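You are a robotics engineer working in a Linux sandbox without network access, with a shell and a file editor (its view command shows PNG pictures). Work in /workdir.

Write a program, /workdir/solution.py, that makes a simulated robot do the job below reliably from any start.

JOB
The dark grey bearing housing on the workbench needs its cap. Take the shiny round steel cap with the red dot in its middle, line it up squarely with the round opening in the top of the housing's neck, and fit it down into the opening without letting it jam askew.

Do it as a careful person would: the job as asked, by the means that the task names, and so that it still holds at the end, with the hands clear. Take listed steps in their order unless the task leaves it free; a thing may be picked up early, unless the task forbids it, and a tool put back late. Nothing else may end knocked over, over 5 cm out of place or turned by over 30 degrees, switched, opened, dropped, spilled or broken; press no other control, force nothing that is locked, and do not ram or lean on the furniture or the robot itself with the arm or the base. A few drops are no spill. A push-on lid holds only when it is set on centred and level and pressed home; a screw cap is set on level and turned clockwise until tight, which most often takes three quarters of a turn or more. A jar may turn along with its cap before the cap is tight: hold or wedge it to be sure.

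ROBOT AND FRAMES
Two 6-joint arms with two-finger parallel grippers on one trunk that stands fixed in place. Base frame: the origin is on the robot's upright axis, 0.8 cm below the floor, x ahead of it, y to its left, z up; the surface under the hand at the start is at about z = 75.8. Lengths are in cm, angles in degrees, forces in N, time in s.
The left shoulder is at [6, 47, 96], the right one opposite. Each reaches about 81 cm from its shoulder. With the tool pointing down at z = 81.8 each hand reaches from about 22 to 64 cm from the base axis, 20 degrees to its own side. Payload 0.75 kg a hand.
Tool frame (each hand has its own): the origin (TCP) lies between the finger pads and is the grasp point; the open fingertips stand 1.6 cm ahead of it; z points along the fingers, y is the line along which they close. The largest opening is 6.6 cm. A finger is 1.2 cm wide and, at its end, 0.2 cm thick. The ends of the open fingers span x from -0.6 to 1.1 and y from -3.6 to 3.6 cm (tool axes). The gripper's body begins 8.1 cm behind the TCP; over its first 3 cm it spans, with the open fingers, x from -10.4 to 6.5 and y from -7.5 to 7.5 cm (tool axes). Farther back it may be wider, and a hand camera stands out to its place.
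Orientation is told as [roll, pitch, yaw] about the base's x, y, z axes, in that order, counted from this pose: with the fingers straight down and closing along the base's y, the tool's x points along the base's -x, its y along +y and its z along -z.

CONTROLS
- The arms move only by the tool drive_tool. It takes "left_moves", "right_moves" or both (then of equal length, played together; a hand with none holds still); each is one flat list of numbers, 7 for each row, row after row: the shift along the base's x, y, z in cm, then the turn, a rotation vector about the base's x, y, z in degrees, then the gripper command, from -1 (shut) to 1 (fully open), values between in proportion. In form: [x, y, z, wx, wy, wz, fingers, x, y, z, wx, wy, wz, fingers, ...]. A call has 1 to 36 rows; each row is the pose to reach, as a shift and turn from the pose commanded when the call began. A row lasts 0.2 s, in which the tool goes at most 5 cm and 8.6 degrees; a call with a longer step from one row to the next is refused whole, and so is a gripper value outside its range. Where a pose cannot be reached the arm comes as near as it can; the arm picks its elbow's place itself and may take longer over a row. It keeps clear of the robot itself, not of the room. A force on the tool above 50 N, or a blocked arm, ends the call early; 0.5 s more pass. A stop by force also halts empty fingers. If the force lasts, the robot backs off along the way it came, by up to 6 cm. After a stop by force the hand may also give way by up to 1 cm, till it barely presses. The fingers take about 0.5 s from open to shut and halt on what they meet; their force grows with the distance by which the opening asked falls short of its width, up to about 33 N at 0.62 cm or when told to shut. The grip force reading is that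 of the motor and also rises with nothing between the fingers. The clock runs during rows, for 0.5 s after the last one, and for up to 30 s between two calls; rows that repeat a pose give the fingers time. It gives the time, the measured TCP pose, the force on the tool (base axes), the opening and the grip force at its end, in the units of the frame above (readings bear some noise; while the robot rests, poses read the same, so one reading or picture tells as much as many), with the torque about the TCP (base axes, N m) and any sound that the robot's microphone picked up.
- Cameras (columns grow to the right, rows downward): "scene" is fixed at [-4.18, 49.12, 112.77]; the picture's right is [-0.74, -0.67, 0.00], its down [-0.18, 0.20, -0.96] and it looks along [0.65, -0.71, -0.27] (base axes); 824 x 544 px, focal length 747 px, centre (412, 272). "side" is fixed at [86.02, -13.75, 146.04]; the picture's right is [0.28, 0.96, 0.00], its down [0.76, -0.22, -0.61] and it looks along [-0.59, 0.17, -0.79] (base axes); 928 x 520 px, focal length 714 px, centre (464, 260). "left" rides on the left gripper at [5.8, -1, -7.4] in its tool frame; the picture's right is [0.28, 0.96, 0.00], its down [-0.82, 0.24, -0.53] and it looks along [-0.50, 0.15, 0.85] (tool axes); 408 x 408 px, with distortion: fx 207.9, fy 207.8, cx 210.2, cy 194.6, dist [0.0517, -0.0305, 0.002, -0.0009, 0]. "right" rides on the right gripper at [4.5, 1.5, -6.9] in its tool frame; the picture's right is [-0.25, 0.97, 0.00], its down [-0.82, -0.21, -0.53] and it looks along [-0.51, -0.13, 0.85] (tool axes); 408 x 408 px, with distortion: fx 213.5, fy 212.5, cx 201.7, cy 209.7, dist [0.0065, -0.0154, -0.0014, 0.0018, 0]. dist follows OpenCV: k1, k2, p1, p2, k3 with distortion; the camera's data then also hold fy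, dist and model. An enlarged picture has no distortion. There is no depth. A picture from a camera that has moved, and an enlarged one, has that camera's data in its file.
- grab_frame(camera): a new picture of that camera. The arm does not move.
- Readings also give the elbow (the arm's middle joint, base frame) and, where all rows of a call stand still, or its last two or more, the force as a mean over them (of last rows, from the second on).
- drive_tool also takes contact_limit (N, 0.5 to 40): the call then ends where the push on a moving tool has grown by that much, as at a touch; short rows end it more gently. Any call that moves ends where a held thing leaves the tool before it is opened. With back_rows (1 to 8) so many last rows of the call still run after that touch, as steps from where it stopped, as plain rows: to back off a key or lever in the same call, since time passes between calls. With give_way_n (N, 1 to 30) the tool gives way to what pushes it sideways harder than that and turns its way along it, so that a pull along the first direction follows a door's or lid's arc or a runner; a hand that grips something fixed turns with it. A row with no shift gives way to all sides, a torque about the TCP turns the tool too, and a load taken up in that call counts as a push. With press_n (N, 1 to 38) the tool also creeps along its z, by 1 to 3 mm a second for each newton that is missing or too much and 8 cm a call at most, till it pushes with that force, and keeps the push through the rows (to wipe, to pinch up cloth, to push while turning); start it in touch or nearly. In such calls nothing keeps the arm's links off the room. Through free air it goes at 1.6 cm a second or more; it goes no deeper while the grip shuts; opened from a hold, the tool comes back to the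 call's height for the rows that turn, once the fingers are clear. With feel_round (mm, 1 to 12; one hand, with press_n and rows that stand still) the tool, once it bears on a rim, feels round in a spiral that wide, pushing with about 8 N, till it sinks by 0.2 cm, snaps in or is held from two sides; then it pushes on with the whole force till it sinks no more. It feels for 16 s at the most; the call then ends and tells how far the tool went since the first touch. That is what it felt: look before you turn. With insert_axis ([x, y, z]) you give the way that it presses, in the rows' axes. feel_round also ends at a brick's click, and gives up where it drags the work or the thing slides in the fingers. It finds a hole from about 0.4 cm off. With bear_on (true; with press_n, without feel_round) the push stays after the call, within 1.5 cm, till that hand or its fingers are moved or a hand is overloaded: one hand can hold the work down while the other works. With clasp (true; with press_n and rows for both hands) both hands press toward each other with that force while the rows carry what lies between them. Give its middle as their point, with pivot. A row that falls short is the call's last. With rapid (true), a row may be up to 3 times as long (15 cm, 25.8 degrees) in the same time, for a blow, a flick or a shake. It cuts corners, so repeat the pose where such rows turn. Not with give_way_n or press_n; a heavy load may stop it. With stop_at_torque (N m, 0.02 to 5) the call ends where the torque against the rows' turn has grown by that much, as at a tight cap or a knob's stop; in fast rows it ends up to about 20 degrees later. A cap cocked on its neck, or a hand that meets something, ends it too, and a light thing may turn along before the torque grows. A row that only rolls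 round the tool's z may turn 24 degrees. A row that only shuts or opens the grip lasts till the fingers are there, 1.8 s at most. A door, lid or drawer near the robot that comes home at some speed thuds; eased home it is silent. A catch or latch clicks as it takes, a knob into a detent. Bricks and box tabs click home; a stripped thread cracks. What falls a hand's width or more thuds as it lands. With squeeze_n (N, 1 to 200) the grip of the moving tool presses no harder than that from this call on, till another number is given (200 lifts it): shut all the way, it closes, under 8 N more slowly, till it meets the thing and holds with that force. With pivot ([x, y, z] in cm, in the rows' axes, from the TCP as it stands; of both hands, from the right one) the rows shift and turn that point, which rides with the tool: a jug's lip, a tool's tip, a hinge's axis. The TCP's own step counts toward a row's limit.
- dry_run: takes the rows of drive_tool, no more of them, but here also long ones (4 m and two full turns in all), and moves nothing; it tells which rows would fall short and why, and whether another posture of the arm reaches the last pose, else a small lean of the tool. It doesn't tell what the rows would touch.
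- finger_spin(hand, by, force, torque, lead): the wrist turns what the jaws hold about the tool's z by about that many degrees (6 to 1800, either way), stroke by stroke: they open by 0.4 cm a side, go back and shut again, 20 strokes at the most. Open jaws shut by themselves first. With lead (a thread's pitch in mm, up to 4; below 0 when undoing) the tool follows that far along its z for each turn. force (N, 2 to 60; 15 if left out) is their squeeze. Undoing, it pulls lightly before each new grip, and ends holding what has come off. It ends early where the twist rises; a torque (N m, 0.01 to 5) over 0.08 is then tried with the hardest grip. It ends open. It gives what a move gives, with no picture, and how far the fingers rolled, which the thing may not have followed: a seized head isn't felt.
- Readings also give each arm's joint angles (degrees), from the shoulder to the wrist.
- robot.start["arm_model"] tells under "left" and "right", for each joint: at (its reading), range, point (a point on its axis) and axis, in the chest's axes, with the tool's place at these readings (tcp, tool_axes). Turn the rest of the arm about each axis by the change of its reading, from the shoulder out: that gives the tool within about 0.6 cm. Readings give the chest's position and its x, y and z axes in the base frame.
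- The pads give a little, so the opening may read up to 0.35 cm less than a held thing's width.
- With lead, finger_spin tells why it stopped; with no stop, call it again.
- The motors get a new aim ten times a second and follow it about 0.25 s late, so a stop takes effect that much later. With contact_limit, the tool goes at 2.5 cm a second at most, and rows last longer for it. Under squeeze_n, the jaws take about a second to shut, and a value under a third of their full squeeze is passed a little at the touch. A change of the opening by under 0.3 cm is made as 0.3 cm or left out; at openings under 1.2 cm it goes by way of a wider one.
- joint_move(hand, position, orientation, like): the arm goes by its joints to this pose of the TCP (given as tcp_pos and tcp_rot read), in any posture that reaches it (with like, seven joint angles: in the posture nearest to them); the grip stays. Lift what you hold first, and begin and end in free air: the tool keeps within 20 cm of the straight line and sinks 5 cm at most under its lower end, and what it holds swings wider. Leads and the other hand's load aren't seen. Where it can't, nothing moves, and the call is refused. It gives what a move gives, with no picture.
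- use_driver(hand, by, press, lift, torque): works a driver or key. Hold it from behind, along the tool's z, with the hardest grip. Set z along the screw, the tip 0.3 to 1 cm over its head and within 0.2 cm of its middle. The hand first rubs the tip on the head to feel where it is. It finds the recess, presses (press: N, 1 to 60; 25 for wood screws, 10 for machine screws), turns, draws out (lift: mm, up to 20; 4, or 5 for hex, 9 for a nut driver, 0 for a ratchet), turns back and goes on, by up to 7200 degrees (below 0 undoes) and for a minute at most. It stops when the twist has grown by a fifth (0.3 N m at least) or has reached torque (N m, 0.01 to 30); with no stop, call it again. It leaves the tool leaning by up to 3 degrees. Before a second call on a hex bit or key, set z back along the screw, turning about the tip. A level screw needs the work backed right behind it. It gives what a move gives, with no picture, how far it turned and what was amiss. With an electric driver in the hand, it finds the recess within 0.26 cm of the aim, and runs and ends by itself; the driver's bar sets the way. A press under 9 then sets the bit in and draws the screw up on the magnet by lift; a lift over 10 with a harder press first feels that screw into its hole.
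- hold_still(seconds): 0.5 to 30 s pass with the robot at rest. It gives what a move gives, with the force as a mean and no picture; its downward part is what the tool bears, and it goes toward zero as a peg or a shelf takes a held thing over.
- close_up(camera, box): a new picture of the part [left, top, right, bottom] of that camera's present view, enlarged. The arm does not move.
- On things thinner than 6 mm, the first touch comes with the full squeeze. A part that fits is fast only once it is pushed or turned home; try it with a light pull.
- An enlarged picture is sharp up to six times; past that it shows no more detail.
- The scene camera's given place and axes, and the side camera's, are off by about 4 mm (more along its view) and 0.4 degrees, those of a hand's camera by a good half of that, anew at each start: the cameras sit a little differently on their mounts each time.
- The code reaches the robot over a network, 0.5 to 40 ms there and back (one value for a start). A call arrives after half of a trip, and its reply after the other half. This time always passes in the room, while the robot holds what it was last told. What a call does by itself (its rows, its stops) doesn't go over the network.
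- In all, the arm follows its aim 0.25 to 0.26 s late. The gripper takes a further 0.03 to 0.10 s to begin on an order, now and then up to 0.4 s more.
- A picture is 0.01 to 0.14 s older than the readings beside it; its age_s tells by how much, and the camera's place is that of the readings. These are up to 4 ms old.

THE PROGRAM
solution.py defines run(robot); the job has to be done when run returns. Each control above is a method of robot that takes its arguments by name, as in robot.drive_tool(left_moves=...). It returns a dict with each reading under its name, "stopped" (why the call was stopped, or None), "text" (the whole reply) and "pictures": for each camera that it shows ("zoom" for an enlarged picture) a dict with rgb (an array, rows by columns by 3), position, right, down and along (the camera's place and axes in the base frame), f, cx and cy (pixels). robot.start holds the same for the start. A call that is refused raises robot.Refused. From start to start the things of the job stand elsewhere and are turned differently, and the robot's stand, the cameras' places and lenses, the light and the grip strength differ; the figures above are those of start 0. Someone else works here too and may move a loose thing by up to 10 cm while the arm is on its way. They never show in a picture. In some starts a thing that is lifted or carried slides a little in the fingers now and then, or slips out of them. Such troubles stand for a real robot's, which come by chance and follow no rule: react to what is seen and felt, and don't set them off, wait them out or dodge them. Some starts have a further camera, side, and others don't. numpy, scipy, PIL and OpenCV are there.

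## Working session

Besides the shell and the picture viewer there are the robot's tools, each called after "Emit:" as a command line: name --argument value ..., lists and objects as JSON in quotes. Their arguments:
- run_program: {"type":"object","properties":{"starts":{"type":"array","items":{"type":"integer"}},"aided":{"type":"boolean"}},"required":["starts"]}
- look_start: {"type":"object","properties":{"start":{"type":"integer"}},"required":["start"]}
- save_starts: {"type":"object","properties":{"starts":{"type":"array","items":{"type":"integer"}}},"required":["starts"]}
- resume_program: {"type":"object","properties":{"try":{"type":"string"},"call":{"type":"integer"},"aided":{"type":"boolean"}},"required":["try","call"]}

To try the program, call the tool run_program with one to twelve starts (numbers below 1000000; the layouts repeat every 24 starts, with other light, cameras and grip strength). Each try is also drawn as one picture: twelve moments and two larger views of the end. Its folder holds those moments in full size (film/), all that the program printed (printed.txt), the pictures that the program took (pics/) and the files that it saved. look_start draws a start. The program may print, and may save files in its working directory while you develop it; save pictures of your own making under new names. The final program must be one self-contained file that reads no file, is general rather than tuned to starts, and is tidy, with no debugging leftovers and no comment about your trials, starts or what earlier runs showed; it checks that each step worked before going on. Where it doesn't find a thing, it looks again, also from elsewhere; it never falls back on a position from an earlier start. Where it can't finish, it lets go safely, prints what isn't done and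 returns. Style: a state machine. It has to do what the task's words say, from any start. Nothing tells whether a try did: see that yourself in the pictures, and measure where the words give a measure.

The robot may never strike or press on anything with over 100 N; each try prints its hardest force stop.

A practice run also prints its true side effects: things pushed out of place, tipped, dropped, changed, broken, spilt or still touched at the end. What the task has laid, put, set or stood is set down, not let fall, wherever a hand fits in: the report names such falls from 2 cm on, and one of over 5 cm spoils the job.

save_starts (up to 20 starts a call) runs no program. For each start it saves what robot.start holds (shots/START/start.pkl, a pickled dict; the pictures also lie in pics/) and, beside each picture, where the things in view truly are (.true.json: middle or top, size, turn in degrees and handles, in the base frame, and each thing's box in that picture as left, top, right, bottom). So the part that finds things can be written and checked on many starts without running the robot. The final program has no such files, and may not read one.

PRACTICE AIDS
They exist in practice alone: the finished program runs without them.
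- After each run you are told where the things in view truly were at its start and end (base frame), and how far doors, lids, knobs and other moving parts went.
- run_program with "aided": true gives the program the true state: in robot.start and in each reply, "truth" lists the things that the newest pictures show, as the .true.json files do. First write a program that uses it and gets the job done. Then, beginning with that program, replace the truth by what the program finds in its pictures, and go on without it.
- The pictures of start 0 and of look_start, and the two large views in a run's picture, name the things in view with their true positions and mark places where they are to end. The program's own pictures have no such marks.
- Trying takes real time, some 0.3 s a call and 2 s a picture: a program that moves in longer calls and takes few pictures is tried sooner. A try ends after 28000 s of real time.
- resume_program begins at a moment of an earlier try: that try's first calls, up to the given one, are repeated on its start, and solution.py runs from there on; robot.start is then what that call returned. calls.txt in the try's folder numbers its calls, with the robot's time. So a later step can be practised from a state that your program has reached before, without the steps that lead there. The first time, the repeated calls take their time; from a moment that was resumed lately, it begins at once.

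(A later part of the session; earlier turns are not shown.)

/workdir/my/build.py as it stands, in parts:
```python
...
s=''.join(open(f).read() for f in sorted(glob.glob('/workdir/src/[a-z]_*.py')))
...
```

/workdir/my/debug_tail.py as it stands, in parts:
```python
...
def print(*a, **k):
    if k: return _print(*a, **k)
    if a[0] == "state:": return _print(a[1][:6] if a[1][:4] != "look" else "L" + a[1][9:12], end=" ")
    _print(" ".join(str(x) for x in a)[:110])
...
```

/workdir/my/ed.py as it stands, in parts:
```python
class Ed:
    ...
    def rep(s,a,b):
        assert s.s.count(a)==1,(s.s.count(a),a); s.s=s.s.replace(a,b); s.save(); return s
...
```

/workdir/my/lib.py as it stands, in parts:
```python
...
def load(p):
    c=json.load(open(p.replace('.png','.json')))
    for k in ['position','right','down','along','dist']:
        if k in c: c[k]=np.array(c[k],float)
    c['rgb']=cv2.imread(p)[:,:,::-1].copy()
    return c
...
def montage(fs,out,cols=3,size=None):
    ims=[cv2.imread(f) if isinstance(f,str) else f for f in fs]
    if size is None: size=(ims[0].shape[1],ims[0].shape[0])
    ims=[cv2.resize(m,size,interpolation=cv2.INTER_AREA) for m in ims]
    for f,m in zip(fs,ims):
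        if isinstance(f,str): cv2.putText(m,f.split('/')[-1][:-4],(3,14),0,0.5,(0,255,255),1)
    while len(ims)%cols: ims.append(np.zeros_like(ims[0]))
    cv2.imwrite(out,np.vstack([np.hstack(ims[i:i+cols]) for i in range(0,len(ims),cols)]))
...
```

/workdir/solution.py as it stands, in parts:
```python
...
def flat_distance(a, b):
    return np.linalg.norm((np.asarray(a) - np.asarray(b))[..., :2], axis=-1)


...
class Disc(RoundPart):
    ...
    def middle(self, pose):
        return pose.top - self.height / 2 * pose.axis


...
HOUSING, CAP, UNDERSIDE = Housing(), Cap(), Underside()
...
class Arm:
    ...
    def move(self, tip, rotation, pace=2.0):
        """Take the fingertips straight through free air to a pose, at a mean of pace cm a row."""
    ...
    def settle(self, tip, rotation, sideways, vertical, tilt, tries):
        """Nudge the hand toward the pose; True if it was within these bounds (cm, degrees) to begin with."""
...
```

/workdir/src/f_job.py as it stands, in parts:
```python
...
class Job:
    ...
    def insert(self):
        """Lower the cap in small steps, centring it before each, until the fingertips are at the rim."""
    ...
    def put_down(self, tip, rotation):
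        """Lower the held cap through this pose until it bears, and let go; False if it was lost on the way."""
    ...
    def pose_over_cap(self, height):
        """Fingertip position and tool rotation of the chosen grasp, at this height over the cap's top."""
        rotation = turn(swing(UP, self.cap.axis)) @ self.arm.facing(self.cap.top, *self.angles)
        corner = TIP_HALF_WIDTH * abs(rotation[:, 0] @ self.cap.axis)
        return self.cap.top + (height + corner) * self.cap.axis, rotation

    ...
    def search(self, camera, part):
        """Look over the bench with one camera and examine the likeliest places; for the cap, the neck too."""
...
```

```bash
cd /workdir && sed -n 960,1452p solution.py
```

```text
        return self.plan if self.cap else self.inspect

    def plan(self):
        """Choose the hand that takes the cap, and whether it can take it all the way."""
        if self.is_in_housing(self.cap):
            return self.inspect
        if self.is_on_edge(self.cap):
            return self.straddle
        at_bore = [least_lean(arm, self.housing.top + 2 * UP) for arm in self.arms]
        at_cap = [self.effort_to_grasp(arm) for arm in self.arms]
        both = np.maximum(at_bore, at_cap)
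        fitter = self.arms.index(self.nearest_arm(self.housing.top))
        if not np.isfinite([min(at_bore), min(at_cap)]).all():
            return self.give_up("the fingers cannot get at the cap or at the housing")
        bearable = max(EASY_LEAN, at_bore[fitter] + 9, min(at_cap[1 - fitter], HARD_LEAN))
        self.relay = self.face is UNDERSIDE or both.min() > bearable
        self.arm = self.arms[np.argmin(at_cap if self.relay else both)]
        self.park(self.other_arm())
        return self.choose_spot if self.relay else self.approach

    def choose_spot(self):
        """Look for bare bench that both hands reach."""
        arm, other = self.arm, self.other_arm()
        viewpoint = self.housing.top + [-6.0, (self.cap.top[1] - self.housing.top[1]) / 2, 14.0]
        viewpoint += 6 * unit((arm.chain.shoulder - viewpoint) * [1, 1, 0])
        self.travel(arm, viewpoint, arm.facing(viewpoint, 0))
        self.see_loose_cap(doubt=4.0)
        bench = self.map_bench()
        spots = bench.sheet.points + CAP.height * UP
        stretch = np.maximum(flat_distance(spots, other.chain.shoulder), flat_distance(spots, arm.chain.shoulder) - 1)
        front = ROBOT_FRONT + (9 if self.face is CAP else 16)     # turning the cap over takes more room
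        cramped = (7 - bench.surely_free, 15 - flat_distance(spots, self.housing.top), front - spots[..., 0])
        cost = np.maximum(stretch, arm.chain.stretch - 5) + 2 * np.maximum(cramped, 0).sum(0)
        cost += 0.1 * flat_distance(spots, self.cap.top)
        cost[bench.surely_free < 3.5] = np.inf
        if not np.isfinite(cost.min()):
            return self.give_up("no free place was found to put the cap down")
        self.spot = spots[np.unravel_index(np.argmin(cost), cost.shape)]
        return self.approach

    def approach(self):
        """Go over the cap and choose how to take it."""
        arm = self.arm
        arm.grip = 2 * APPROACH_WIDTH / WIDEST - 1
        lean = min(least_lean(arm, self.cap.top), LEANS[-1])
        self.travel(arm, np.append(self.cap.top[:2], self.safe_height()), arm.facing(self.cap.top, lean))
        self.housing = self.recheck(HOUSING, self.housing) or self.find(HOUSING, roam=False) or self.housing
        if not self.see_loose_cap(doubt=2.5):
            return self.look_for_cap
        bench = self.map_bench()
        goal = self.spot if self.relay else self.housing.top + 2 * UP
        needed = min(least_lean(arm, goal) + self.more_lean, LEANS[-1])
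        needed = needed if self.face is CAP else LEANS[-1]
        around = bench if self.lies_flat(self.cap) else None
        cost, *self.angles = choose_grasp(arm, self.cap, self.housing, needed, around)
        if np.isinf(cost):
            return self.plan
        for height in (3.0, 0.6):
            arm.move(*self.pose_over_cap(height), pace=1.2)
            if not self.see_loose_cap(doubt=1.2):
                return self.look_for_cap
            if arm.fingers.support < 0.7:
                arm.see_fingers(arm.camera.picture())
        arm.settle(*self.pose_over_cap(0.5), sideways=0.3, vertical=0.4, tilt=2.0, tries=4)
        return self.grasp

    def grasp(self):
        """Bring the fingertips down beside the cap's upper half, shut them and see how it sits between them."""
        arm = self.arm
        for _ in range(4):
            for _ in range(4):
                if arm.settle(*self.pose_over_cap(-GRIP_DEPTH), sideways=0.15, vertical=0.1, tilt=1.5, tries=8):
                    break
                if not self.see_loose_cap(doubt=0.8):
                    return self.look_for_cap
            if self.lies_flat(self.cap):
                self.housing.top[2] = self.cap.top[2] - CAP.height + HOUSING.height     # both stand on the bench
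            if self.spot is None or (self.lies_flat(self.cap) and not self.relay):
                self.spot = self.cap.top
            self.held = self.cap.moved(arm.rotation.T, arm.tip, np.zeros(3))
            arm.open_to(0.0)
            if not self.see_held_cap():
                return self.look_for_cap
            if self.grip_depth() > GRIP_DEPTH - 0.15 and (self.relay or self.hold_is_fit(margin=0.1)):
                return self.stand_up if self.face is UNDERSIDE else self.set_down if self.relay else self.carry
            self.held = None
            arm.open_to(APPROACH_WIDTH)
            if not self.see_loose_cap(doubt=0.8):
                break
        return self.look_for_cap

    def set_down(self):
        """Put the cap on the bench, as level as the reach allows, for the other hand or for a better grip."""
        arm = self.arm
        poses = [self.pose_to_hold(Pose(self.spot, -arm.facing(self.spot, lean)[:, 2]), twist)
                 for lean in LEANS for twist in self.twists(90)]
        put = self.put_down(*max(poses, key=lambda pose: room_for(arm, self.housing, *pose)))
        self.cap = Pose(self.cap.top, UP)
        return self.plan if put and self.see_loose_cap(doubt=2.5) else self.look_for_cap

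    def stand_up(self):
        """The held cap is upside down: stand it on its edge, to be tipped over from there."""
        arm = self.arm
        middle, lean = self.spot + (CAP.radius - CAP.height) * UP, degrees_between(self.held.axis, -UP)
        on_edge = [(twist, arm.facing(middle, lean - 87, twist)) for twist in self.twists(135)]
        twist, rotation = max(on_edge, key=lambda option: room_for(arm, self.housing, middle, option[1]))
        if lean < LEANS[-1] - 4 or room_for(arm, self.housing, middle, rotation) < LEAST_REACH:
            return self.set_down
        self.travel(arm, np.append(middle[:2], self.safe_height()), arm.facing(middle, 0, twist))
        return self.straddle if self.put_down(middle - rotation @ CAP.middle(self.held), rotation) else self.look_for_cap

    def straddle(self):
        """The cap stands on its edge: see which side has the dot, and take it by its faces."""
        if self.rescues == self.MOST_RESCUES:
            return self.give_up("the cap could not be laid flat")
        self.rescues += 1
        self.arm = arm = self.nearest_arm(self.cap.top)
        self.park(self.other_arm())
        beyond = self.cap.top + 3.0 * unit(self.cap.top - arm.chain.shoulder)
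        rotation = choose_straddle(arm, beyond, np.cross(UP, self.cap.axis))
        arm.grip = 1.0
        self.travel(arm, np.append((self.cap.top + 5.0 * rotation[:, 0])[:2], self.safe_height()), rotation)
        found = arm.camera.measure_tumbled(CAP.middle(self.cap))
        if found is None:
            return self.look_for_cap
        self.face, self.cap = found
        if not self.is_on_edge(self.cap):
            return self.plan
        rotation = choose_straddle(arm, self.cap.top, unit(self.cap.axis * [1, 1, 0]))
        arm.grip_to(4.5)
        for height in (5.0, 1.0):
            tip = CAP.middle(self.cap) + height * UP
            arm.move(tip, rotation, pace=0.8)
            arm.settle(tip, rotation, sideways=0.3, vertical=0.2, tilt=4.0, tries=3)
        arm.open_to(0.0)
        return self.tip_over if arm.width > CAP.height / 2 else self.look_for_cap

    def tip_over(self):
        """Lean the cap past its balance with the dot upward, and let it lie down."""
        arm = self.arm
        dot_side = np.sign(self.cap.axis @ arm.rotation[:, 1]) * (1 if self.face is CAP else -1)
        tip, roll = arm.tip + 0.5 * UP, turn(np.radians([-30.0 * dot_side, 0.0, 0.0]))
        leaning = [arm.facing(tip, lean, twist) @ roll for lean in LEANS for twist in self.twists(135)]
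        arm.move(tip, max(leaning, key=lambda rotation: room_for(arm, self.housing, tip, rotation)))
        arm.press_down(tip[2] - 0.8)
        arm.open_to(WIDEST)
        return self.look_for_cap

    def change_grip(self):
        """Held like this, the cap doesn't reach the bore."""
        self.more_lean += 6
        return self.set_down

    def carry(self):
        """Bring the cap in low over the rim, where the hand's camera shows both it and the bore."""
        arm = self.arm
        tip, rotation = self.pose_over_rim(1.3)
        if arm.spare_reach(tip, rotation) < LEAST_REACH:
            return self.change_grip
        back = (arm.tip - tip) * [1, 1, 0]
        short = tip + min(np.linalg.norm(back), 9.0) * (unit(back) + 0.22 * UP)     # a short last leg ends truer
        arm.rise_to(short[2])
        arm.move(short, rotation)
        arm.move(tip, rotation, pace=1.5)
        if not self.see_held_cap():
            return self.look_for_cap
        if not self.see_cap_and_bore(doubt=3.0):
            arm.rise_to(arm.tip[2] + 2.5)       # from higher up, the cap covers less of the bore
            if not self.see_cap_and_bore(doubt=3.0):
                return self.look_for_housing
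        self.housing = arm.level_by(self.housing)
        return self.line_up

    def line_up(self):
        """Hold the cap square to the bore, a little above it."""
        arm = self.arm
        tip, rotation = self.pose_in_bore(0.8)
        if arm.spare_reach(tip, rotation) < LEAST_REACH:
            return self.change_grip
        if not self.hold_is_fit():
            return self.set_down
        arm.rise_to(tip[2] + 0.3)
        arm.move(tip, rotation, pace=0.8)
        return self.insert

    def insert(self):
        """Lower the cap in small steps, centring it before each, until the fingertips are at the rim."""
        arm = self.arm
        bears = False
        for _ in range(25):
            if not self.see_cap_and_bore(doubt=0.8):
                return self.recover
            off_axis, gap = self.housing.polar(self.cap.top - CAP.height * self.cap.axis)
            tilt = degrees_between(self.cap.axis, self.housing.axis)
            entered = gap + CAP.radius * np.sin(np.radians(tilt)) < -0.12
            if tilt > MOST_TILT:
                return self.line_up
            if entered:
                if bears or gap < self.grip_depth() - CAP.height + 0.2:
                    return self.release
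            elif bears or (gap < -0.05 and off_axis > 0.1):
                return self.line_up
            elif gap >= -0.05:
                tip, rotation = self.pose_in_bore(0.0)
                hover = tip + np.clip(gap, 0.25, 0.5) * arm.arc()
                if not arm.settle(hover, rotation, sideways=0.065, vertical=0.3, tilt=1.5, tries=10):
                    continue
            bears = not arm.sink()
        return self.recover

    def release(self):
        """Open the fingers, so that the cap slides on down the bore."""
        self.let_go()
        return self.plan if self.see_loose_cap(doubt=1.0) else self.inspect

    def inspect(self):
        """Look down the bore to see how the cap lies in it."""
        self.arm = arm = self.nearest_arm(self.housing.top)
        self.park(self.other_arm())
        self.travel(arm, *choose_vantage(arm, self.housing))
        if not self.see_housing():
            return self.search_bench if self.recheck(HOUSING, self.housing) else self.survey
        self.cap = self.see_cap_in_bore()
        if self.cap is None:
            return self.search_bench
        height = self.housing.polar(self.cap.top)[1]
        if height < CAP.height - HOUSING.BORE_DEPTH + 0.4 and degrees_between(self.cap.axis, UP) < 16.0:
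            self.problem = None
            return None
        return self.press_flat

    def press_flat(self):
        """The cap leans in the bore: one finger presses its high side down, the other braces the housing."""
        if self.rescues == self.MOST_RESCUES:
            return self.give_up("the cap is askew in the bore")
        self.rescues += 1
        arm = self.arm
        high_side = -unit(self.cap.axis * [1, 1, 0])
        rotation = choose_straddle(arm, self.housing.top + 3.0 * high_side, high_side)
        arm.grip = 1.0
        for radius, height in ((2.7, 3.0), (2.7, 0.5), (2.7, -2.0), (3.0, -2.5)):
            tip = self.housing.top + radius * high_side + height * UP
            arm.move(tip, rotation, pace=0.8)
            arm.settle(tip, rotation, sideways=0.2, vertical=0.2, tilt=2.5, tries=5)
            if height > 0 and not self.see_housing():
                return self.look_for_cap
        for width in (4.2, 3.7, 3.3):
            arm.grip_to(width)
            arm.press_down(self.housing.top[2] - 3.2)
        arm.move(arm.tip + 1.0 * UP, arm.rotation, pace=0.8)
        arm.grip_to(APPROACH_WIDTH)
        return self.inspect

    def search_bench(self):
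        """Look for the cap from other places, and lying any way up."""
        self.park_both()
        for camera in self.viewpoints(roam=True):
            view, sheet = camera.picture(), self.over_bench(CAP.height)
            score = CAP.likeness(view, sheet, view.behind(camera.in_front())) + camera.change(view, sheet)
            places = sheet.peaks(score * (sheet.points[..., 0] > ROBOT_FRONT), 3)
            for face, cap in filter(None, map(camera.measure_tumbled, places)):
                highest = 4.0 if face is CAP else -2.0      # the neck can look like a plain disc
                if not self.is_in_housing(cap) and -HOUSING.height - 1.0 < self.housing.polar(cap.top)[1] < highest:
                    self.face, self.cap = face, cap
                    return self.plan
        return self.give_up("the cap is neither seen dot up in the bore nor found on the bench")

    def look_for_cap(self):
        """The cap is not where it was, or has left the fingers."""
        self.let_go()
        return self.survey

    def look_for_housing(self):
        """The housing is not under the held cap."""
        housing = self.find(HOUSING)
        if housing is None:
            return self.give_up("the housing was not found again")
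        self.housing = housing
        return self.carry

    def recover(self):
        """Back away upward and take stock."""
        self.arm.move(self.arm.tip + 2.5 * UP, self.arm.rotation, pace=1.0)
        if self.held is None or not self.see_held_cap():
            return self.look_for_cap
        return self.set_down if self.relay else self.carry

    def give_up(self, problem):
        self.problem = problem

    # ---- moving

    def other_arm(self):
        return self.arms[1 - self.arms.index(self.arm)]

    def nearest_arm(self, point):
        return min(self.arms, key=lambda arm: flat_distance(arm.chain.shoulder, point))

    def effort_to_grasp(self, arm):
        """The lean that this arm needs at the cap, raised by whatever is in its way."""
        lean = min(least_lean(arm, self.cap.top), LEANS[-1])
        return lean + choose_grasp(arm, self.cap, self.housing, lean, None)[0]

    def safe_height(self):
        return (self.housing.top[2] if self.housing else BENCH_ABOUT + HOUSING.height + 1.0) + 3.5

    def travel(self, arm, tip, rotation):
        arm.rise_to(self.safe_height())
        arm.move(tip, rotation)

    def park(self, arm):
        tip = arm.chain.shoulder * [1, 0.62, 1] + [24.0, 0.0, 4.0]
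        if np.linalg.norm(arm.tip - tip) > 3.0:
            self.travel(arm, tip, arm.facing(tip, 0))

    def park_both(self):
        self.park(self.arm)
        self.park(self.other_arm())

    def let_go(self):
        if self.held is not None or self.arm.width < CAP.radius:
            self.held = None
            self.arm.open_to(2 * CAP.radius + 1.0)
        self.arm.rise_to(self.safe_height())

    def put_down(self, tip, rotation):
        """Lower the held cap through this pose until it bears, and let go; False if it was lost on the way."""
        arm = self.arm
        low = flat_distance(np.linspace(arm.tip, tip, 20), self.housing.top).min() > 13.0
        low &= arm.tip[2] < self.housing.top[2] and degrees_between(arm.rotation[:, 0], rotation[:, 0]) < 25.0
        height = tip[2] + 3.0 if low else self.safe_height()
        arm.rise_to(height)
        arm.move(np.append(tip[:2], height), rotation)
        arm.move(tip + 0.9 * UP, rotation, pace=1.2)
        if not self.see_held_cap():
            return False
        arm.press_down(tip[2] - 1.5)
        self.cap = self.held.moved(arm.rotation, np.zeros(3), arm.tip)
        self.let_go()
        return True

    def twists(self, most):
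        """The hand's twists, beginning with the one that it took the cap with."""
        return sorted(range(-most, most + 1, 15), key=lambda twist: abs(twist - self.angles[1]))

    def pose_over_cap(self, height):
        """Fingertip position and tool rotation of the chosen grasp, at this height over the cap's top."""
        rotation = turn(swing(UP, self.cap.axis)) @ self.arm.facing(self.cap.top, *self.angles)
        corner = TIP_HALF_WIDTH * abs(rotation[:, 0] @ self.cap.axis)
        return self.cap.top + (height + corner) * self.cap.axis, rotation

    def pose_to_hold(self, cap, twist=0):
        """Fingertip position and tool rotation that give the held cap this pose."""
        rotation = self.arm.facing(cap.top, 0, twist)
        rotation = turn(swing(rotation @ self.held.axis, cap.axis)) @ rotation
        return cap.top - rotation @ self.held.top, rotation

    def pose_in_bore(self, height):
        """The same, for the cap's underside at this height over the rim, on the bore's axis."""
        return self.pose_to_hold(Pose(self.housing.top + (height + CAP.height) * self.housing.axis, self.housing.axis))

    def pose_over_rim(self, height):
        """The same, but off the axis toward the hand, so that the rim would bear a cap that slipped."""
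        aside = self.arm.facing(self.housing.top, 0)[:, 1]
        aside = aside * np.copysign(0.8 * CAP.radius, aside @ (self.arm.tip - self.housing.top))
        return self.pose_to_hold(Pose(self.housing.top + aside + (height + CAP.height) * UP, UP))

    # ---- seeing

    def recheck(self, part, pose):
        return next(filter(None, (camera.measure(part, pose) for camera in self.fixed)), None)

    def over_bench(self, height):
        bench = self.housing.top[2] - HOUSING.height if self.housing else BENCH_ABOUT
        return Sheet(np.array([45.0, 0.0, bench + height]), UP, 42.0, 0.25)

    def search(self, camera, part):
        """Look over the bench with one camera and examine the likeliest places; for the cap, the neck too."""
        view, sheet = camera.picture(), self.over_bench(part.height)
        places = sheet.peaks(part.likeness(view, sheet, view.behind(camera.in_front())), 3)
        if part is CAP:
            places.append(self.housing.top + CAP.height * UP)
        poses = (camera.measure(part, Pose(top, UP)) for top in places)
        return next((pose for pose in poses if pose and pose.support >= SURE_SUPPORT), None)

    def viewpoints(self, roam):
        """The cameras as they stand, then the free hands' cameras from other places."""
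        yield from self.fixed
        yield self.arm.camera
        yield self.other_arm().camera
        if not roam:
            return
        self.park_both()
        yield from self.fixed
        for arm in self.arms:
            if arm is self.arm and self.held is not None:
                continue
            for x, y in ((24.0, 8.0), (38.0, 6.0), (44.0, 22.0)):
                tip = np.array([x, y * np.sign(arm.chain.shoulder[1]), self.safe_height() + 10.0])
                self.travel(arm, tip, arm.facing(tip, 0))
                yield arm.camera
            self.park(arm)

    def find(self, part, roam=True):
        return next(filter(None, (self.search(camera, part) for camera in self.viewpoints(roam))), None)

    def map_bench(self):
        view = self.arm.camera.picture()
        self.arm.see_fingers(view)
        level = self.cap.top[2] - CAP.height if self.lies_flat(self.cap) else self.housing.top[2] - HOUSING.height
        return BenchMap(view, view.behind(self.arm.camera.in_front()), self.cap, level)

    def lies_flat(self, cap):
        radius, height = self.housing.polar(cap.top)
        return degrees_between(cap.axis, UP) < 9.0 and radius > 8.5 and height < -4.0

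    @staticmethod
    def is_on_edge(cap):
        return degrees_between(cap.axis, UP) > 65.0

    def is_in_housing(self, cap):
        radius, height = self.housing.polar(CAP.middle(cap))
        return radius < 3.0 and height < -0.8

    def see_housing(self):
        """Measure the housing from the hand at work; False if it is no longer about where it was."""
        camera, housing = self.arm.camera, self.housing
        for radius, doubt in ((7.0, 2.5), (4.2, 0.6)):
            view = camera.close_up(housing.top, radius) or camera.picture()
            housing = HOUSING.locate(view, housing, view.behind(camera.in_front()), doubt)
        if housing.support < HOUSING.least_support:
            return False
        self.housing = self.arm.level_by(housing)
        return True

    def see_loose_cap(self, doubt):
        """Measure the cap from the hand at work; False if it is no longer about where it was."""
        cap = self.arm.camera.measure(self.face, self.cap, doubt)
        if cap is not None:
            self.cap = self.arm.level_by(cap) if self.lies_flat(cap) else cap
        return cap is not None

    def see_held_cap(self, view=None):
        """Measure how the cap sits in the fingers; False if they don't hold it."""
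        arm = self.arm
        if not 1.6 * CAP.radius < arm.width < 2.2 * CAP.radius:
            return False
        view = view or arm.camera.close_up(arm.tip, 3.5)
        hidden = view.behind(arm.camera.in_front())
        cap = self.face.locate(view, self.held.moved(arm.rotation, np.zeros(3), arm.tip), hidden, 0.8)
        if cap.support < CAP.least_support:
            return False
        self.cap, self.held = cap, cap.moved(arm.rotation.T, arm.tip, np.zeros(3))
        return True

    def see_cap_and_bore(self, doubt):
        """Measure the held cap and the housing in one picture."""
        camera = self.arm.camera
        view = camera.close_up(self.housing.top, HOUSING.radius + doubt)
        if view is None or not self.see_held_cap(view):
            return False
        hidden = view.behind(camera.in_front() + [cap_body(self.cap, 0.08)])
        housing = HOUSING.locate(view, self.housing, hidden, doubt)
        if housing.support < HOUSING.least_support:
            return False
        self.housing = housing
        return True

    def see_cap_in_bore(self):
        """The cap's pose if it is seen in the bore with its dot up, flat or leaning, else None."""
        camera, housing = self.arm.camera, self.housing
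        view = camera.close_up(housing.top, 3.0) or camera.picture()
        fingers = view.behind(camera.in_front())

        def hidden(points):
            return fingers(points) | HOUSING.blocks(housing, points, view.eye)

        leans = itertools.product(spokes_round(housing.axis, 16), range(0, 81, 10))
        cap = best_of(CAP.fit(view, leaning_cap(housing, side, tilt), hidden, 0.2) for side, tilt in leans)
        return cap if cap.support >= 0.75 * CAP.least_support else None     # part of it lies in the dark

    def grip_depth(self):
        """How far below the held cap's top the lowest corner of a fingertip is."""
        corners = np.array([(x * TIP_HALF_WIDTH, y * CAP.radius, 0.0) for x in (-1, 1) for y in (-1, 1)])
        return -self.held.polar(corners)[1].min()

    def hold_is_fit(self, margin=0.0):
        """Whether enough of the cap stands out of the fingers to guide it in the bore."""
        return self.grip_depth() < CAP.height - 0.24 - margin and self.held.polar(np.zeros(3))[0] < 0.9 - 3 * margin


def run(robot):
    Job(robot).run()
```

```bash
cd /workdir && ls runs/067_start175 runs/067_start175/pics | head -60; cat my/m.py | head -40; cat my/build.py
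```

```text
runs/067_start175:
calls.txt
film
film.png
pics
printed.txt
solution.py

runs/067_start175/pics:
000_left.json
000_left.png
000_right.json
000_right.png
000_scene.json
000_scene.png
000_side.json
000_side.png
001_side.json
001_side.png
002_zoom.json
002_zoom.png
003_side.json
003_side.png
004_zoom.json
004_zoom.png
008_zoom.json
008_zoom.png
009_zoom.json
009_zoom.png
011_left.json
011_left.png
013_zoom.json
013_zoom.png
015_zoom.json
015_zoom.png
020_side.json
020_side.png
021_zoom.json
021_zoom.png
022_side.json
022_side.png
023_zoom.json
023_zoom.png
029_zoom.json
029_zoom.png
030_right.json
030_right.png
033_zoom.json
033_zoom.png
034_zoom.json
034_zoom.png
035_right.json
035_right.png
037_zoom.json
037_zoom.png
040_zoom.json
040_zoom.png
043_zoom.json
043_zoom.png
045_zoom.json
import sys,glob; sys.path.insert(0,'/workdir/my')
from lib import *
d=sorted(glob.glob('/workdir/runs/*_start'+sys.argv[1]))[-1]+'/' if '_' not in sys.argv[1] else '/workdir/runs/'+sys.argv[1]+'/'
n=[int(x) for x in sys.argv[2:]]
montage([d+'d%03d.jpg'%i for i in n],'/workdir/my/a.jpg',min(3,len(n)) if len(n)!=4 else 2,(440,440))
import glob,sys,re
s=''.join(open(f).read() for f in sorted(glob.glob('/workdir/src/[a-z]_*.py')))
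if 'final' in sys.argv: s=re.sub(r'(?m)^ *trace\(.*\n','',s)
else:
    s+=open('/workdir/my/debug_tail.py').read()
    for x in sys.argv[1:]: s+=open('/workdir/my/'+x).read()
compile(s,'solution.py','exec'); open('/workdir/solution.py','w').write(s); print(len(s.splitlines()),'lines')
```

```bash
cd /workdir && python3 -c "
import sys; sys.path.insert(0,'my')
from lib import *
d='runs/067_start175/pics/'
montage([d+n for n in ['001_side.png','011_left.png','013_zoom.png','015_zoom.png','020_side.png','023_zoom.png']],'my/a.jpg',3,(520,400))
"
```

```text
(no output)
```

View /workdir/my/a.jpg

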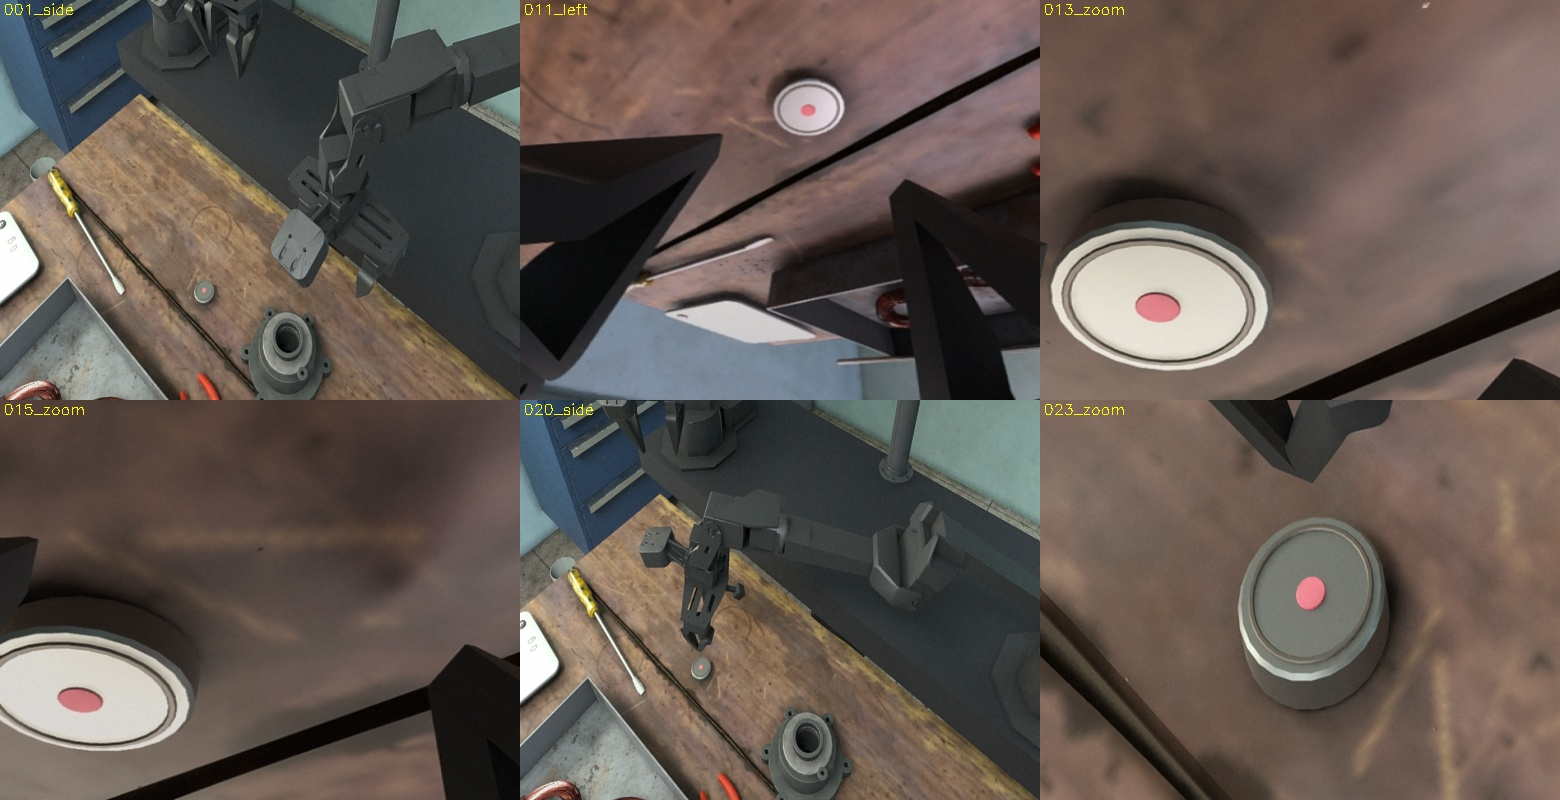

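```bash
cd /workdir && cat my/debug_tail.py && grep -n "trace(" src/*.py | head -20 && python3 my/build.py
```

```text
# ---- development only
import os, pickle, time
np.set_printoptions(precision=2, suppress=True, linewidth=200)
_log = open("log.txt", "w"); _n = [0]; _link = []
_li = Arm._take
def _take(self, readings):
    _li(self, readings); _link[:] = [readings]
Arm._take = _take
_print = print
def print(*a, **k):
    if k: return _print(*a, **k)
    if a[0] == "state:": return _print(a[1][:6] if a[1][:4] != "look" else "L" + a[1][9:12], end=" ")
    _print(" ".join(str(x) for x in a)[:110])
def _fmt(a):
    if isinstance(a, Pose): return "P(%s %s s%.2f)" % (a.top, np.array2string(a.axis, precision=3), a.support)
    if isinstance(a, (float, np.floating)): return "%.2f" % a
    if isinstance(a, (tuple, list)): return "(" + " ".join(_fmt(x) for x in a) + ")"
    return str(a)
def trace(*a, view=None, items=(), hidden=nothing_hidden, image=None):
    tag = ""
    if view is not None:
        image = (255 * (view.rgb / 255) ** .7).astype(np.uint8)
        for part, pose in items:
            P = part.edges(pose, view.eye)[0]
            px = np.round(view.project(P[~hidden(P)])); px = px[view.shows(px)].astype(int)
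            image[px[:, 1], px[:, 0]] = (0, 255, 0)
    if image is not None:
        _n[0] += 1; tag = "#%d" % _n[0]
        cv2.imwrite("d%03d.jpg" % _n[0], np.uint8(image)[..., ::-1])
    r = _link[0]
    print("%.1f" % r["time"], *[_fmt(x) for x in a], tag, file=_log, flush=True)
def truth_now(robot, arm):
    if "truth" not in robot.start: return None
    r = robot.grab_frame(camera=arm.side)
    T = {t["name"]: t for t in r["truth"] if "centre" in t}; c = T.get("steel cap", {})
    return "| z%s t%s H%s fz%s lag%.1f" % (c.get("centre", "???")[2], c.get("tilt"), T.get("bearing housing", {}).get("centre", "???")[:2], _link[0][arm.side + "_ft_force"][2], arm._lag() - arm.free_lag)
src/e_arm.py:56:        trace("measure", self.name, type(part).__name__.lower(), pose, view=view, items=[(part, pose)])
src/e_arm.py:73:            trace("tumbled", self.name, type(face).__name__.lower(), place, middle, pose, time.process_time(), view=view, items=[(face, pose)])
src/e_arm.py:296:        trace("move", self.side, tip, self.tip - tip, np.degrees(rotvec_of(self.rotation @ rotation.T)), self.free_lag)
src/e_arm.py:315:            trace("  sink", self.tip, self._lag() - self.free_lag)
src/e_arm.py:336:            trace("  nudge", np.degrees(step), self.tip - tip, np.degrees(rotvec_of(self.rotation @ rotation.T)), self._lag() - self.free_lag)
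src/f_job.py:34:        trace("map", wood, steel, image=np.hstack([sample(view.rgb, pixels), sample(view.rgb, pixels) * (seen & ~taken)[..., None]]))
src/f_job.py:147:            trace("STATE", state.__name__)
src/f_job.py:159:            trace("INTERRUPTED", reason)
src/f_job.py:190:        trace("plan", at_bore, at_cap)
src/f_job.py:217:        trace("spot", self.spot, cost.min())
src/f_job.py:235:        trace("grasp", arm.side, self.angles, arm.fingers.tip, arm.fingers.support)
src/f_job.py:264:            trace("DEPTH", self.grip_depth(), self.held.polar(np.zeros(3)))
src/f_job.py:288:        trace("TWIST", lean, twist, room_for(arm, self.housing, middle, rotation))
src/f_job.py:378:            trace("INS", "off", off_axis, "gap", gap, "tilt", tilt, "depth", self.grip_depth(), bears)
src/f_job.py:410:        trace("RESULT", height, degrees_between(self.cap.axis, UP))
src/f_job.py:431:            trace("PUSH", (arm.tip - self.housing.top) @ np.array([high_side, np.cross(UP, high_side), UP]).T, truth_now(self.robot, arm))
src/f_job.py:435:            trace("PUSH", (arm.tip - self.housing.top) @ np.array([high_side, np.cross(UP, high_side), UP]).T, arm.width, truth_now(self.robot, arm))
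src/f_job.py:525:        trace("SET", self.cap, arm.tip - tip, np.degrees(arm.joints_read), truth_now(self.robot, arm))
src/f_job.py:618:            trace("near housing", radius, housing, view=view, items=[(HOUSING, housing)])
src/f_job.py:639:        trace("held", cap, cap.moved(arm.rotation.T, arm.tip, np.zeros(3)), arm.width, view=view, items=[(self.face, cap)], hidden=hidden)
1513 lines
```

Emit:
run_program --starts '[175]'

```text
start 175: the program ran to its end; ended at 80 s after 76 calls; force stops 0; side effects: none; picture: runs/068_start175/film.png
truly, at the start (base frame, cm): 
truly, at the end (base frame, cm): steel cap middle [39.2, 16.4, 78.0], turned 107.0 degrees; bearing housing bore top [39.1, 16.5, 77.3], turned 95.0 degrees; bearing housing middle [39.1, 16.5, 79.4], turned 95.0 degrees; long screwdriver middle [49.7, -31.0, 76.8], turned 83.0 degrees; bent washer's raised half middle [50.5, 35.3, 76.0], turned to 0.0 degrees (shut 0.0, open 30.0); bent washer middle [50.3, 36.7, 76.0], turned 96.0 degrees; steel hammer middle [49.0, 46.0, 77.3], turned 136.0 degrees; combination pliers middle [53.3, 14.3, 76.5], turned 80.0 degrees; combination pliers handle middle [55.1, 14.1, 76.5], turned to 0.0 degrees (shut 0.0, open 32.0); scrap scale tare button middle [61.2, -44.7, 77.7], slid to -0.0 (shut 0.0, open 0.2)
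truly, parts that move: combination pliers handle turns from 0 (shut) to 32 (open) degrees: 0 at the start, 0 to 0 on the way, 0 at the end; bent washer's raised half turns from 0 (shut) to 30 (open) degrees: 0 at the start, 0 to 0 on the way, 0 at the end; scrap scale tare button slides from 0 (shut) to 2 (open) mm: -0 at the start, -0 to -0 on the way, -0 at the end
survey plan approa grasp carry line_u insert releas inspec Done: the cap lies level at the bottom of the bore.
```

```bash
cd /workdir && head -50 runs/068_start175/log.txt | cut -c1-200; head -20 runs/068_start175/calls.txt | tr '\n' ';'; python3 - <<'E'
import json
for r in ('067','068'):
  for n in ['009_zoom','011_left','013_zoom','015_zoom']:
    try:
        j=json.load(open(f'runs/{r}_start175/pics/{n}.json')); print(r,n,{k:j[k] for k in j if k in('position','along','right','age_s')})
    except Exception as e: print(e)
E
```

```text
0.0 STATE survey 
0.0 measure side housing P([39.02 16.51 83.26] [-0.004  0.001  1.   ] s0.77) #1
0.0 measure side cap P([41.02 -2.52 77.19] [-0.004  0.001  1.   ] s0.90) #2
0.0 STATE plan 
0.0 plan (0 42) (9.00 0.00) 
7.2 move right [ 30.01 -29.15 100.  ] [-0.09 -0.1   0.54] [0.78 0.96 0.14] -0.18 
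7.2 STATE approach 
12.2 move left [41.02 -2.52 86.76] [-0.27  0.33 -1.19] [0.68 1.46 0.02] -2.47 
12.2 measure side housing P([39.02 16.51 83.26] [-0.004  0.002  1.   ] s0.76) #3
12.2 measure left cap P([41.18 -3.22 77.17] [0.002 0.037 0.999] s0.81) #4
12.2 map 0.10 0.03 #5
12.2 grasp left (9 0) [0.26 0.12 1.59] 0.85 
15.4 move left [41.2  -2.84 80.21] [ 0.06 -0.08  0.11] [-0.18 -0.3  -0.24] -2.36 
15.4 measure left cap P([41.17 -2.83 77.14] [0.004 0.004 1.   ] s0.87) #6
17.3 move left [41.19 -2.81 77.81] [-0.05 -0.11  0.01] [-0.34 -0.09 -0.25] -2.33 
17.3 measure left cap P([41.22 -2.78 77.14] [-0.001  0.002  1.   ] s0.89) #7
17.3 STATE grasp 
18.5   nudge [ 0.   -0.    2.45 -0.35 -3.15  1.28] [ 0.05  0.11 -0.01] [-0.27 -0.6   1.06] -0.02 
18.5 measure left cap P([41.22 -2.78 77.12] [-0.001  0.     1.   ] s0.91) #8
21.5 held P([41.23 -2.76 77.19] [-0.007 -0.004  1.   ] s0.90) P([-0.27  0.01 -0.67] [-0.162 -0.007 -0.987] s0.90) 3.85 #9
21.5 DEPTH 0.79 (0.16 -0.71) 
21.5 STATE carry 
24.0 move left [41.13 -2.64 86.89] [-0.09  0.01 -0.56] [0.21 0.38 0.11] -3.06 
25.9 move left [39.44  6.58 86.89] [ 0.32 -0.22  0.68] [-0.54 -0.74 -0.11] -2.05 
28.2 move left [37.81 15.44 84.91] [-0.02 -0.07  0.35] [-0.27 -0.06 -0.5 ] -1.42 
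28.2 held P([37.96 15.31 85.99] [-0.001  0.002  1.   ] s0.89) P([-0.26  0.01 -0.68] [-0.164 -0.008 -0.986] s0.89) 3.85 #10
28.2 held P([37.96 15.31 85.99] [-0.004  0.003  1.   ] s0.82) P([-0.26  0.01 -0.68] [-0.162 -0.009 -0.987] s0.82) 3.85 #11
28.2 bore P([39.09 16.48 83.17] [ 0.    -0.006  1.   ] s0.65) #12
28.2 STATE line_up 
30.9 move left [38.96 16.54 84.46] [-0.07  0.15 -0.13] [0.33 0.29 0.14] -1.53 
30.9 STATE insert 
30.9 held P([39.02 16.6  85.04] [ 0.008 -0.004  1.   ] s0.84) P([-0.26  0.01 -0.68] [-0.163 -0.007 -0.987] s0.84) 3.85 #13
30.9 bore P([39.17 16.38 83.16] [0.001 0.002 1.   ] s0.70) #14
30.9 INS off 0.27 gap 0.68 tilt 0.58 depth 0.80 False 
32.5   nudge [ 0.    0.35  0.    0.29 -1.22 -0.59] [ 0.1  -0.11  0.13] [-0.64 -0.41  0.15] 0.14 
33.3   nudge [ 0.    0.15  0.    0.    0.34 -0.97] [-0.06  0.   -0.13] [-0.17  0.01 -0.92] 0.03 
33.3 held P([39.2  16.34 84.73] [0.001 0.002 1.   ] s0.84) P([-0.26  0.01 -0.68] [-0.163 -0.007 -0.987] s0.84) 3.85 #15
33.3 bore P([39.14 16.41 83.12] [ 0.002 -0.     1.   ] s0.69) #16
33.3 INS off 0.10 gap 0.41 tilt 0.14 depth 0.80 False 
34.8   sink [38.97 16.48 83.92] 0.08 
34.8 held P([39.11 16.39 84.64] [ 0.005 -0.     1.   ] s0.85) P([-0.26  0.01 -0.68] [-0.163 -0.007 -0.987] s0.85) 3.85 #17
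34.8 bore P([39.15 16.38 83.16] [0.    0.001 1.   ] s0.69) #18
34.8 INS off 0.05 gap 0.28 tilt 0.30 depth 0.80 False 
36.3   nudge [ 0.    0.   -0.    0.   -0.32 -0.31] [-0.06 -0.09 -0.14] [-0.19  0.2  -1.61] -0.08 
37.3   nudge [ 0.   -0.18 -0.   -0.44  0.    2.21] [ 0.11 -0.09  0.1 ] [-0.46 -0.03  0.46] 0.02 
38.0   nudge [ 0.    0.   -0.    0.    0.35 -0.85] [-0.07  0.11  0.07] [ 0.16  0.24 -0.27] 0.02 
38.7   nudge [ 0.    0.    0.    0.16 -0.42 -0.28] [ 0.09 -0.09  0.14] [-0.32 -0.13 -0.3 ] 0.05 
39.5   nudge [ 0.   -0.    0.    0.    0.25 -0.56] [ 0.06 -0.07  0.14] [-0.18 -0.11 -0.78] 0.07 
39.5 held P([39.27 16.29 84.82] [-0.003  0.005  1.   ] s0.84) P([-0.26  0.01 -0.68] [-0.163 -0.007 -0.987] s0.84) 3.85 #19
39.5 bore P([39.16 16.37 83.19] [0.001 0.002 1.   ] s0.71) #20
1 0.4 s grab_frame;2 0.7 s close_up;3 1.3 s grab_frame;4 1.4 s close_up;5 7.2 s drive_tool;6 12.2 s drive_tool;7 12.2 s close_up;8 12.8 s close_up;9 13.2 s grab_frame;10 15.4 s drive_tool;11 15.4 s close_up;12 17.3 s drive_tool;13 17.3 s close_up;14 18.5 s drive_tool;15 18.6 s close_up;16 20.0 s drive_tool;17 21.5 s drive_tool;18 21.6 s close_up;19 24.0 s drive_tool;20 25.9 s drive_tool;067 009_zoom {'position': [36.3, 1.45, 93.35], 'right': [0.6314, 0.7626, -0.1405], 'along': [0.5017, -0.5399, -0.6759], 'age_s': 0.05}
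067 011_left {'position': [36.3, 1.45, 93.35], 'right': [0.6314, 0.7626, -0.1405], 'along': [0.5017, -0.5399, -0.6759], 'age_s': 0.023}
067 013_zoom {'position': [36.74, 0.95, 87.8], 'right': [0.6378, 0.7517, -0.1681], 'along': [0.5123, -0.577, -0.6361], 'age_s': 0.034}
067 015_zoom {'position': [36.76, -1.64, 85.02], 'right': [0.6433, 0.7466, -0.1696], 'along': [0.5084, -0.5821, -0.6346], 'age_s': 0.032}
068 009_zoom {'position': [36.37, 1.38, 93.37], 'right': [0.63, 0.7637, -0.1407], 'along': [0.5018, -0.5386, -0.6769], 'age_s': 0.053}
068 011_left {'position': [36.37, 1.38, 93.37], 'right': [0.63, 0.7637, -0.1407], 'along': [0.5018, -0.5386, -0.6769], 'age_s': 0.026}
068 013_zoom {'position': [36.65, 0.99, 87.8], 'right': [0.6368, 0.7537, -0.1625], 'along': [0.5181, -0.5745, -0.6337], 'age_s': 0.037}
068 015_zoom {'position': [36.6, 1.03, 85.27], 'right': [0.636, 0.7522, -0.1721], 'along': [0.5136, -0.5791, -0.6331], 'age_s': 0.022}
```

```bash
cd /workdir && python3 - <<'E'
import glob,re,numpy as np
d=[]
for f in sorted(glob.glob('runs/0[4-6]*_start*/log.txt')):
    L=open(f).read().splitlines(); state=None; last=None; seen=False
    for l in L:
        m=re.search(r'STATE (\w+)',l)
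        if m: state=m.group(1); seen=False; last=None
        if state!='approach': continue
        if ' grasp ' in l and 'STATE' not in l: seen=True
        m=re.search(r' move \w+ \[([^\]]*)\]',l)
        if m and seen: last=np.array(m.group(1).split(),float)
        m=re.search(r'measure \w+ \w+ P\(\[([^\]]*)\].* s([\d.]+)\)',l)
        if m and last is not None:
            if float(m.group(2))>=.5: d.append((np.linalg.norm((np.array(m.group(1).split(),float)-last)[:2]),f))
            last=None
d.sort(); a=np.array([x for x,_ in d]); print(len(a),np.percentile(a,[50,90,95,99])); print([(round(x,2),f[5:-8]) for x,f in d[-14:]])
E
grep -n "for height in (3.0, 0.6)" -A8 src/f_job.py; grep -n "return self.straddle if self.put_down" -B3 src/f_job.py
```

```text
416 [0.07905125 0.54392062 0.87677277 2.1464983 ]
[(np.float64(1.36), '052_start38'), (np.float64(1.5), '066_start150'), (np.float64(1.77), '054_start38'), (np.float64(1.9), '051_start32'), (np.float64(1.91), '053_start38'), (np.float64(2.04), '066_start170'), (np.float64(2.09), '055_start50'), (np.float64(2.1), '055_start50'), (np.float64(2.12), '066_start170'), (np.float64(2.15), '055_start50'), (np.float64(2.51), '054_start32'), (np.float64(2.51), '054_start32'), (np.float64(2.56), '052_start32'), (np.float64(2.57), '053_start32')]
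238:        for height in (3.0, 0.6):
239-            arm.move(*self.pose_over_cap(height), pace=1.2)
240-            if not self.see_loose_cap(doubt=1.2):
241-                return self.look_for_cap
242-            if arm.fingers.support < 0.7:
243-                arm.see_fingers(arm.camera.picture())
244-        arm.settle(*self.pose_over_cap(0.5), sideways=0.3, vertical=0.4, tilt=2.0, tries=4)
245-        return self.grasp
246-
289-        if lean < LEANS[-1] - 4 or room_for(arm, self.housing, middle, rotation) < LEAST_REACH:
290-            return self.set_down
291-        self.travel(arm, np.append(middle[:2], self.safe_height()), arm.facing(middle, 0, twist))
292:        return self.straddle if self.put_down(middle - rotation @ CAP.middle(self.held), rotation) else self.look_for_cap
```

```bash
cd /workdir && python3 - <<'E'
import glob,re,numpy as np
d=[]
for f in sorted(glob.glob('runs/0[4-6]*_start*/log.txt')):
    L=open(f).read().splitlines(); state=None; last=None; k=0
    for l in L:
        m=re.search(r'STATE (\w+)',l)
        if m: state=m.group(1); last=None; k=0
        if state!='approach': continue
        m=re.search(r'measure (?:left|right) (?:cap|underside) P\(\[([^\]]*)\].* s([\d.]+)\)',l)
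        if m and float(m.group(2))>=.5:
            p=np.array(m.group(1).split(),float)
            if last is not None: d.append((float(np.linalg.norm((p-last)[:2])),k,f))
            last=p; k+=1
d.sort(); a=np.array([x[0] for x in d]); print(len(a),np.percentile(a,[50,90,95,99])); print([(round(x,2),k,f[5:-8]) for x,k,f in d[-14:]])
E
```

```text
416 [0.12165525 0.73235137 1.31583026 2.12976386]
[(1.5, 1, '048_start120'), (1.7, 1, '054_start38'), (1.85, 1, '054_start40'), (1.86, 1, '053_start38'), (1.99, 1, '051_start32'), (2.04, 1, '066_start170'), (2.05, 1, '066_start170'), (2.08, 1, '055_start50'), (2.12, 1, '055_start50'), (2.13, 1, '055_start50'), (2.31, 1, '054_start32'), (2.62, 1, '053_start32'), (2.63, 1, '054_start32'), (2.64, 1, '052_start32')]
```

```bash
cd /workdir && python3 - <<'E'
import glob,re,numpy as np
d=[]
for f in sorted(glob.glob('runs/0[4-6]*_start*/log.txt')):
    L=open(f).read().splitlines(); state=None; last=None; k=0
    for l in L:
        m=re.search(r'STATE (\w+)',l)
        if m: state=m.group(1); last=None; k=0
        if state!='approach': continue
        m=re.search(r'measure (?:left|right) (?:cap|underside) P\(\[([^\]]*)\].* s([\d.]+)\)',l)
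        if m and float(m.group(2))>=.5:
            p=np.array(m.group(1).split(),float)
            if last is not None and k==2: d.append((float(np.linalg.norm((p-last)[:2])),k,f))
            last=p; k+=1
d.sort(); print(len(d),[(round(x,2),f[5:-8]) for x,k,f in d[-6:]])
E
cd my && python3 - <<'E'
from ed import Ed
e=Ed('f_job.py')
e.rep('''        for height in (3.0, 0.6):
            arm.move(*self.pose_over_cap(height), pace=1.2)
''','''        for height in (3.0, 0.6):
            expected = self.cap.top
            arm.move(*self.pose_over_cap(height), pace=1.2)
''')
e.rep('''        arm.settle(*self.pose_over_cap(0.5), sideways=0.3''','''        if flat_distance(self.cap.top, expected) > 1.2:     # it was moved while the hand came down
            return self.look_for_cap
        arm.settle(*self.pose_over_cap(0.5), sideways=0.3''')
e.rep('''        return self.straddle if self.put_down(middle - rotation @ CAP.middle(self.held), rotation) else self.look_for_cap
''','''        put = self.put_down(middle - rotation @ CAP.middle(self.held), rotation)
        return self.straddle if put else self.look_for_cap
''')
E
cat ed.py; cd .. && python3 my/build.py final && diff my/solution_067.py solution.py; awk 'length>120' solution.py; python3 -m pyflakes solution.py 2>&1 | head; grep -nE "trace|truth|open\(|pickle|imwrite" solution.py
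```

```text
207 [(0.59, '055_start50'), (0.67, '046_start120'), (0.68, '046_start120'), (0.68, '046_start120'), (0.7, '046_start120'), (0.71, '046_start120')]
class Ed:
    def __init__(s,p): s.p='/workdir/src/'+p; s.s=open(s.p).read()
    def rep(s,a,b):
        assert s.s.count(a)==1,(s.s.count(a),a); s.s=s.s.replace(a,b); s.save(); return s
    def cut(s,a,b,new):
        i=s.s.index(a); j=s.s.index(b,i); s.s=s.s[:i]+new+s.s[j:]; s.save(); return s
    def save(s): open(s.p,'w').write(s.s)
1456 lines
1017a1018
>             expected = self.cap.top
1022a1024,1025
>         if flat_distance(self.cap.top, expected) > 1.2:     # it was moved while the hand came down
>             return self.look_for_cap
1069c1072,1073
<         return self.straddle if self.put_down(middle - rotation @ CAP.middle(self.held), rotation) else self.look_for_cap
---
>         put = self.put_down(middle - rotation @ CAP.middle(self.held), rotation)
>         return self.straddle if put else self.look_for_cap
python3.13: No module named pyflakes
```

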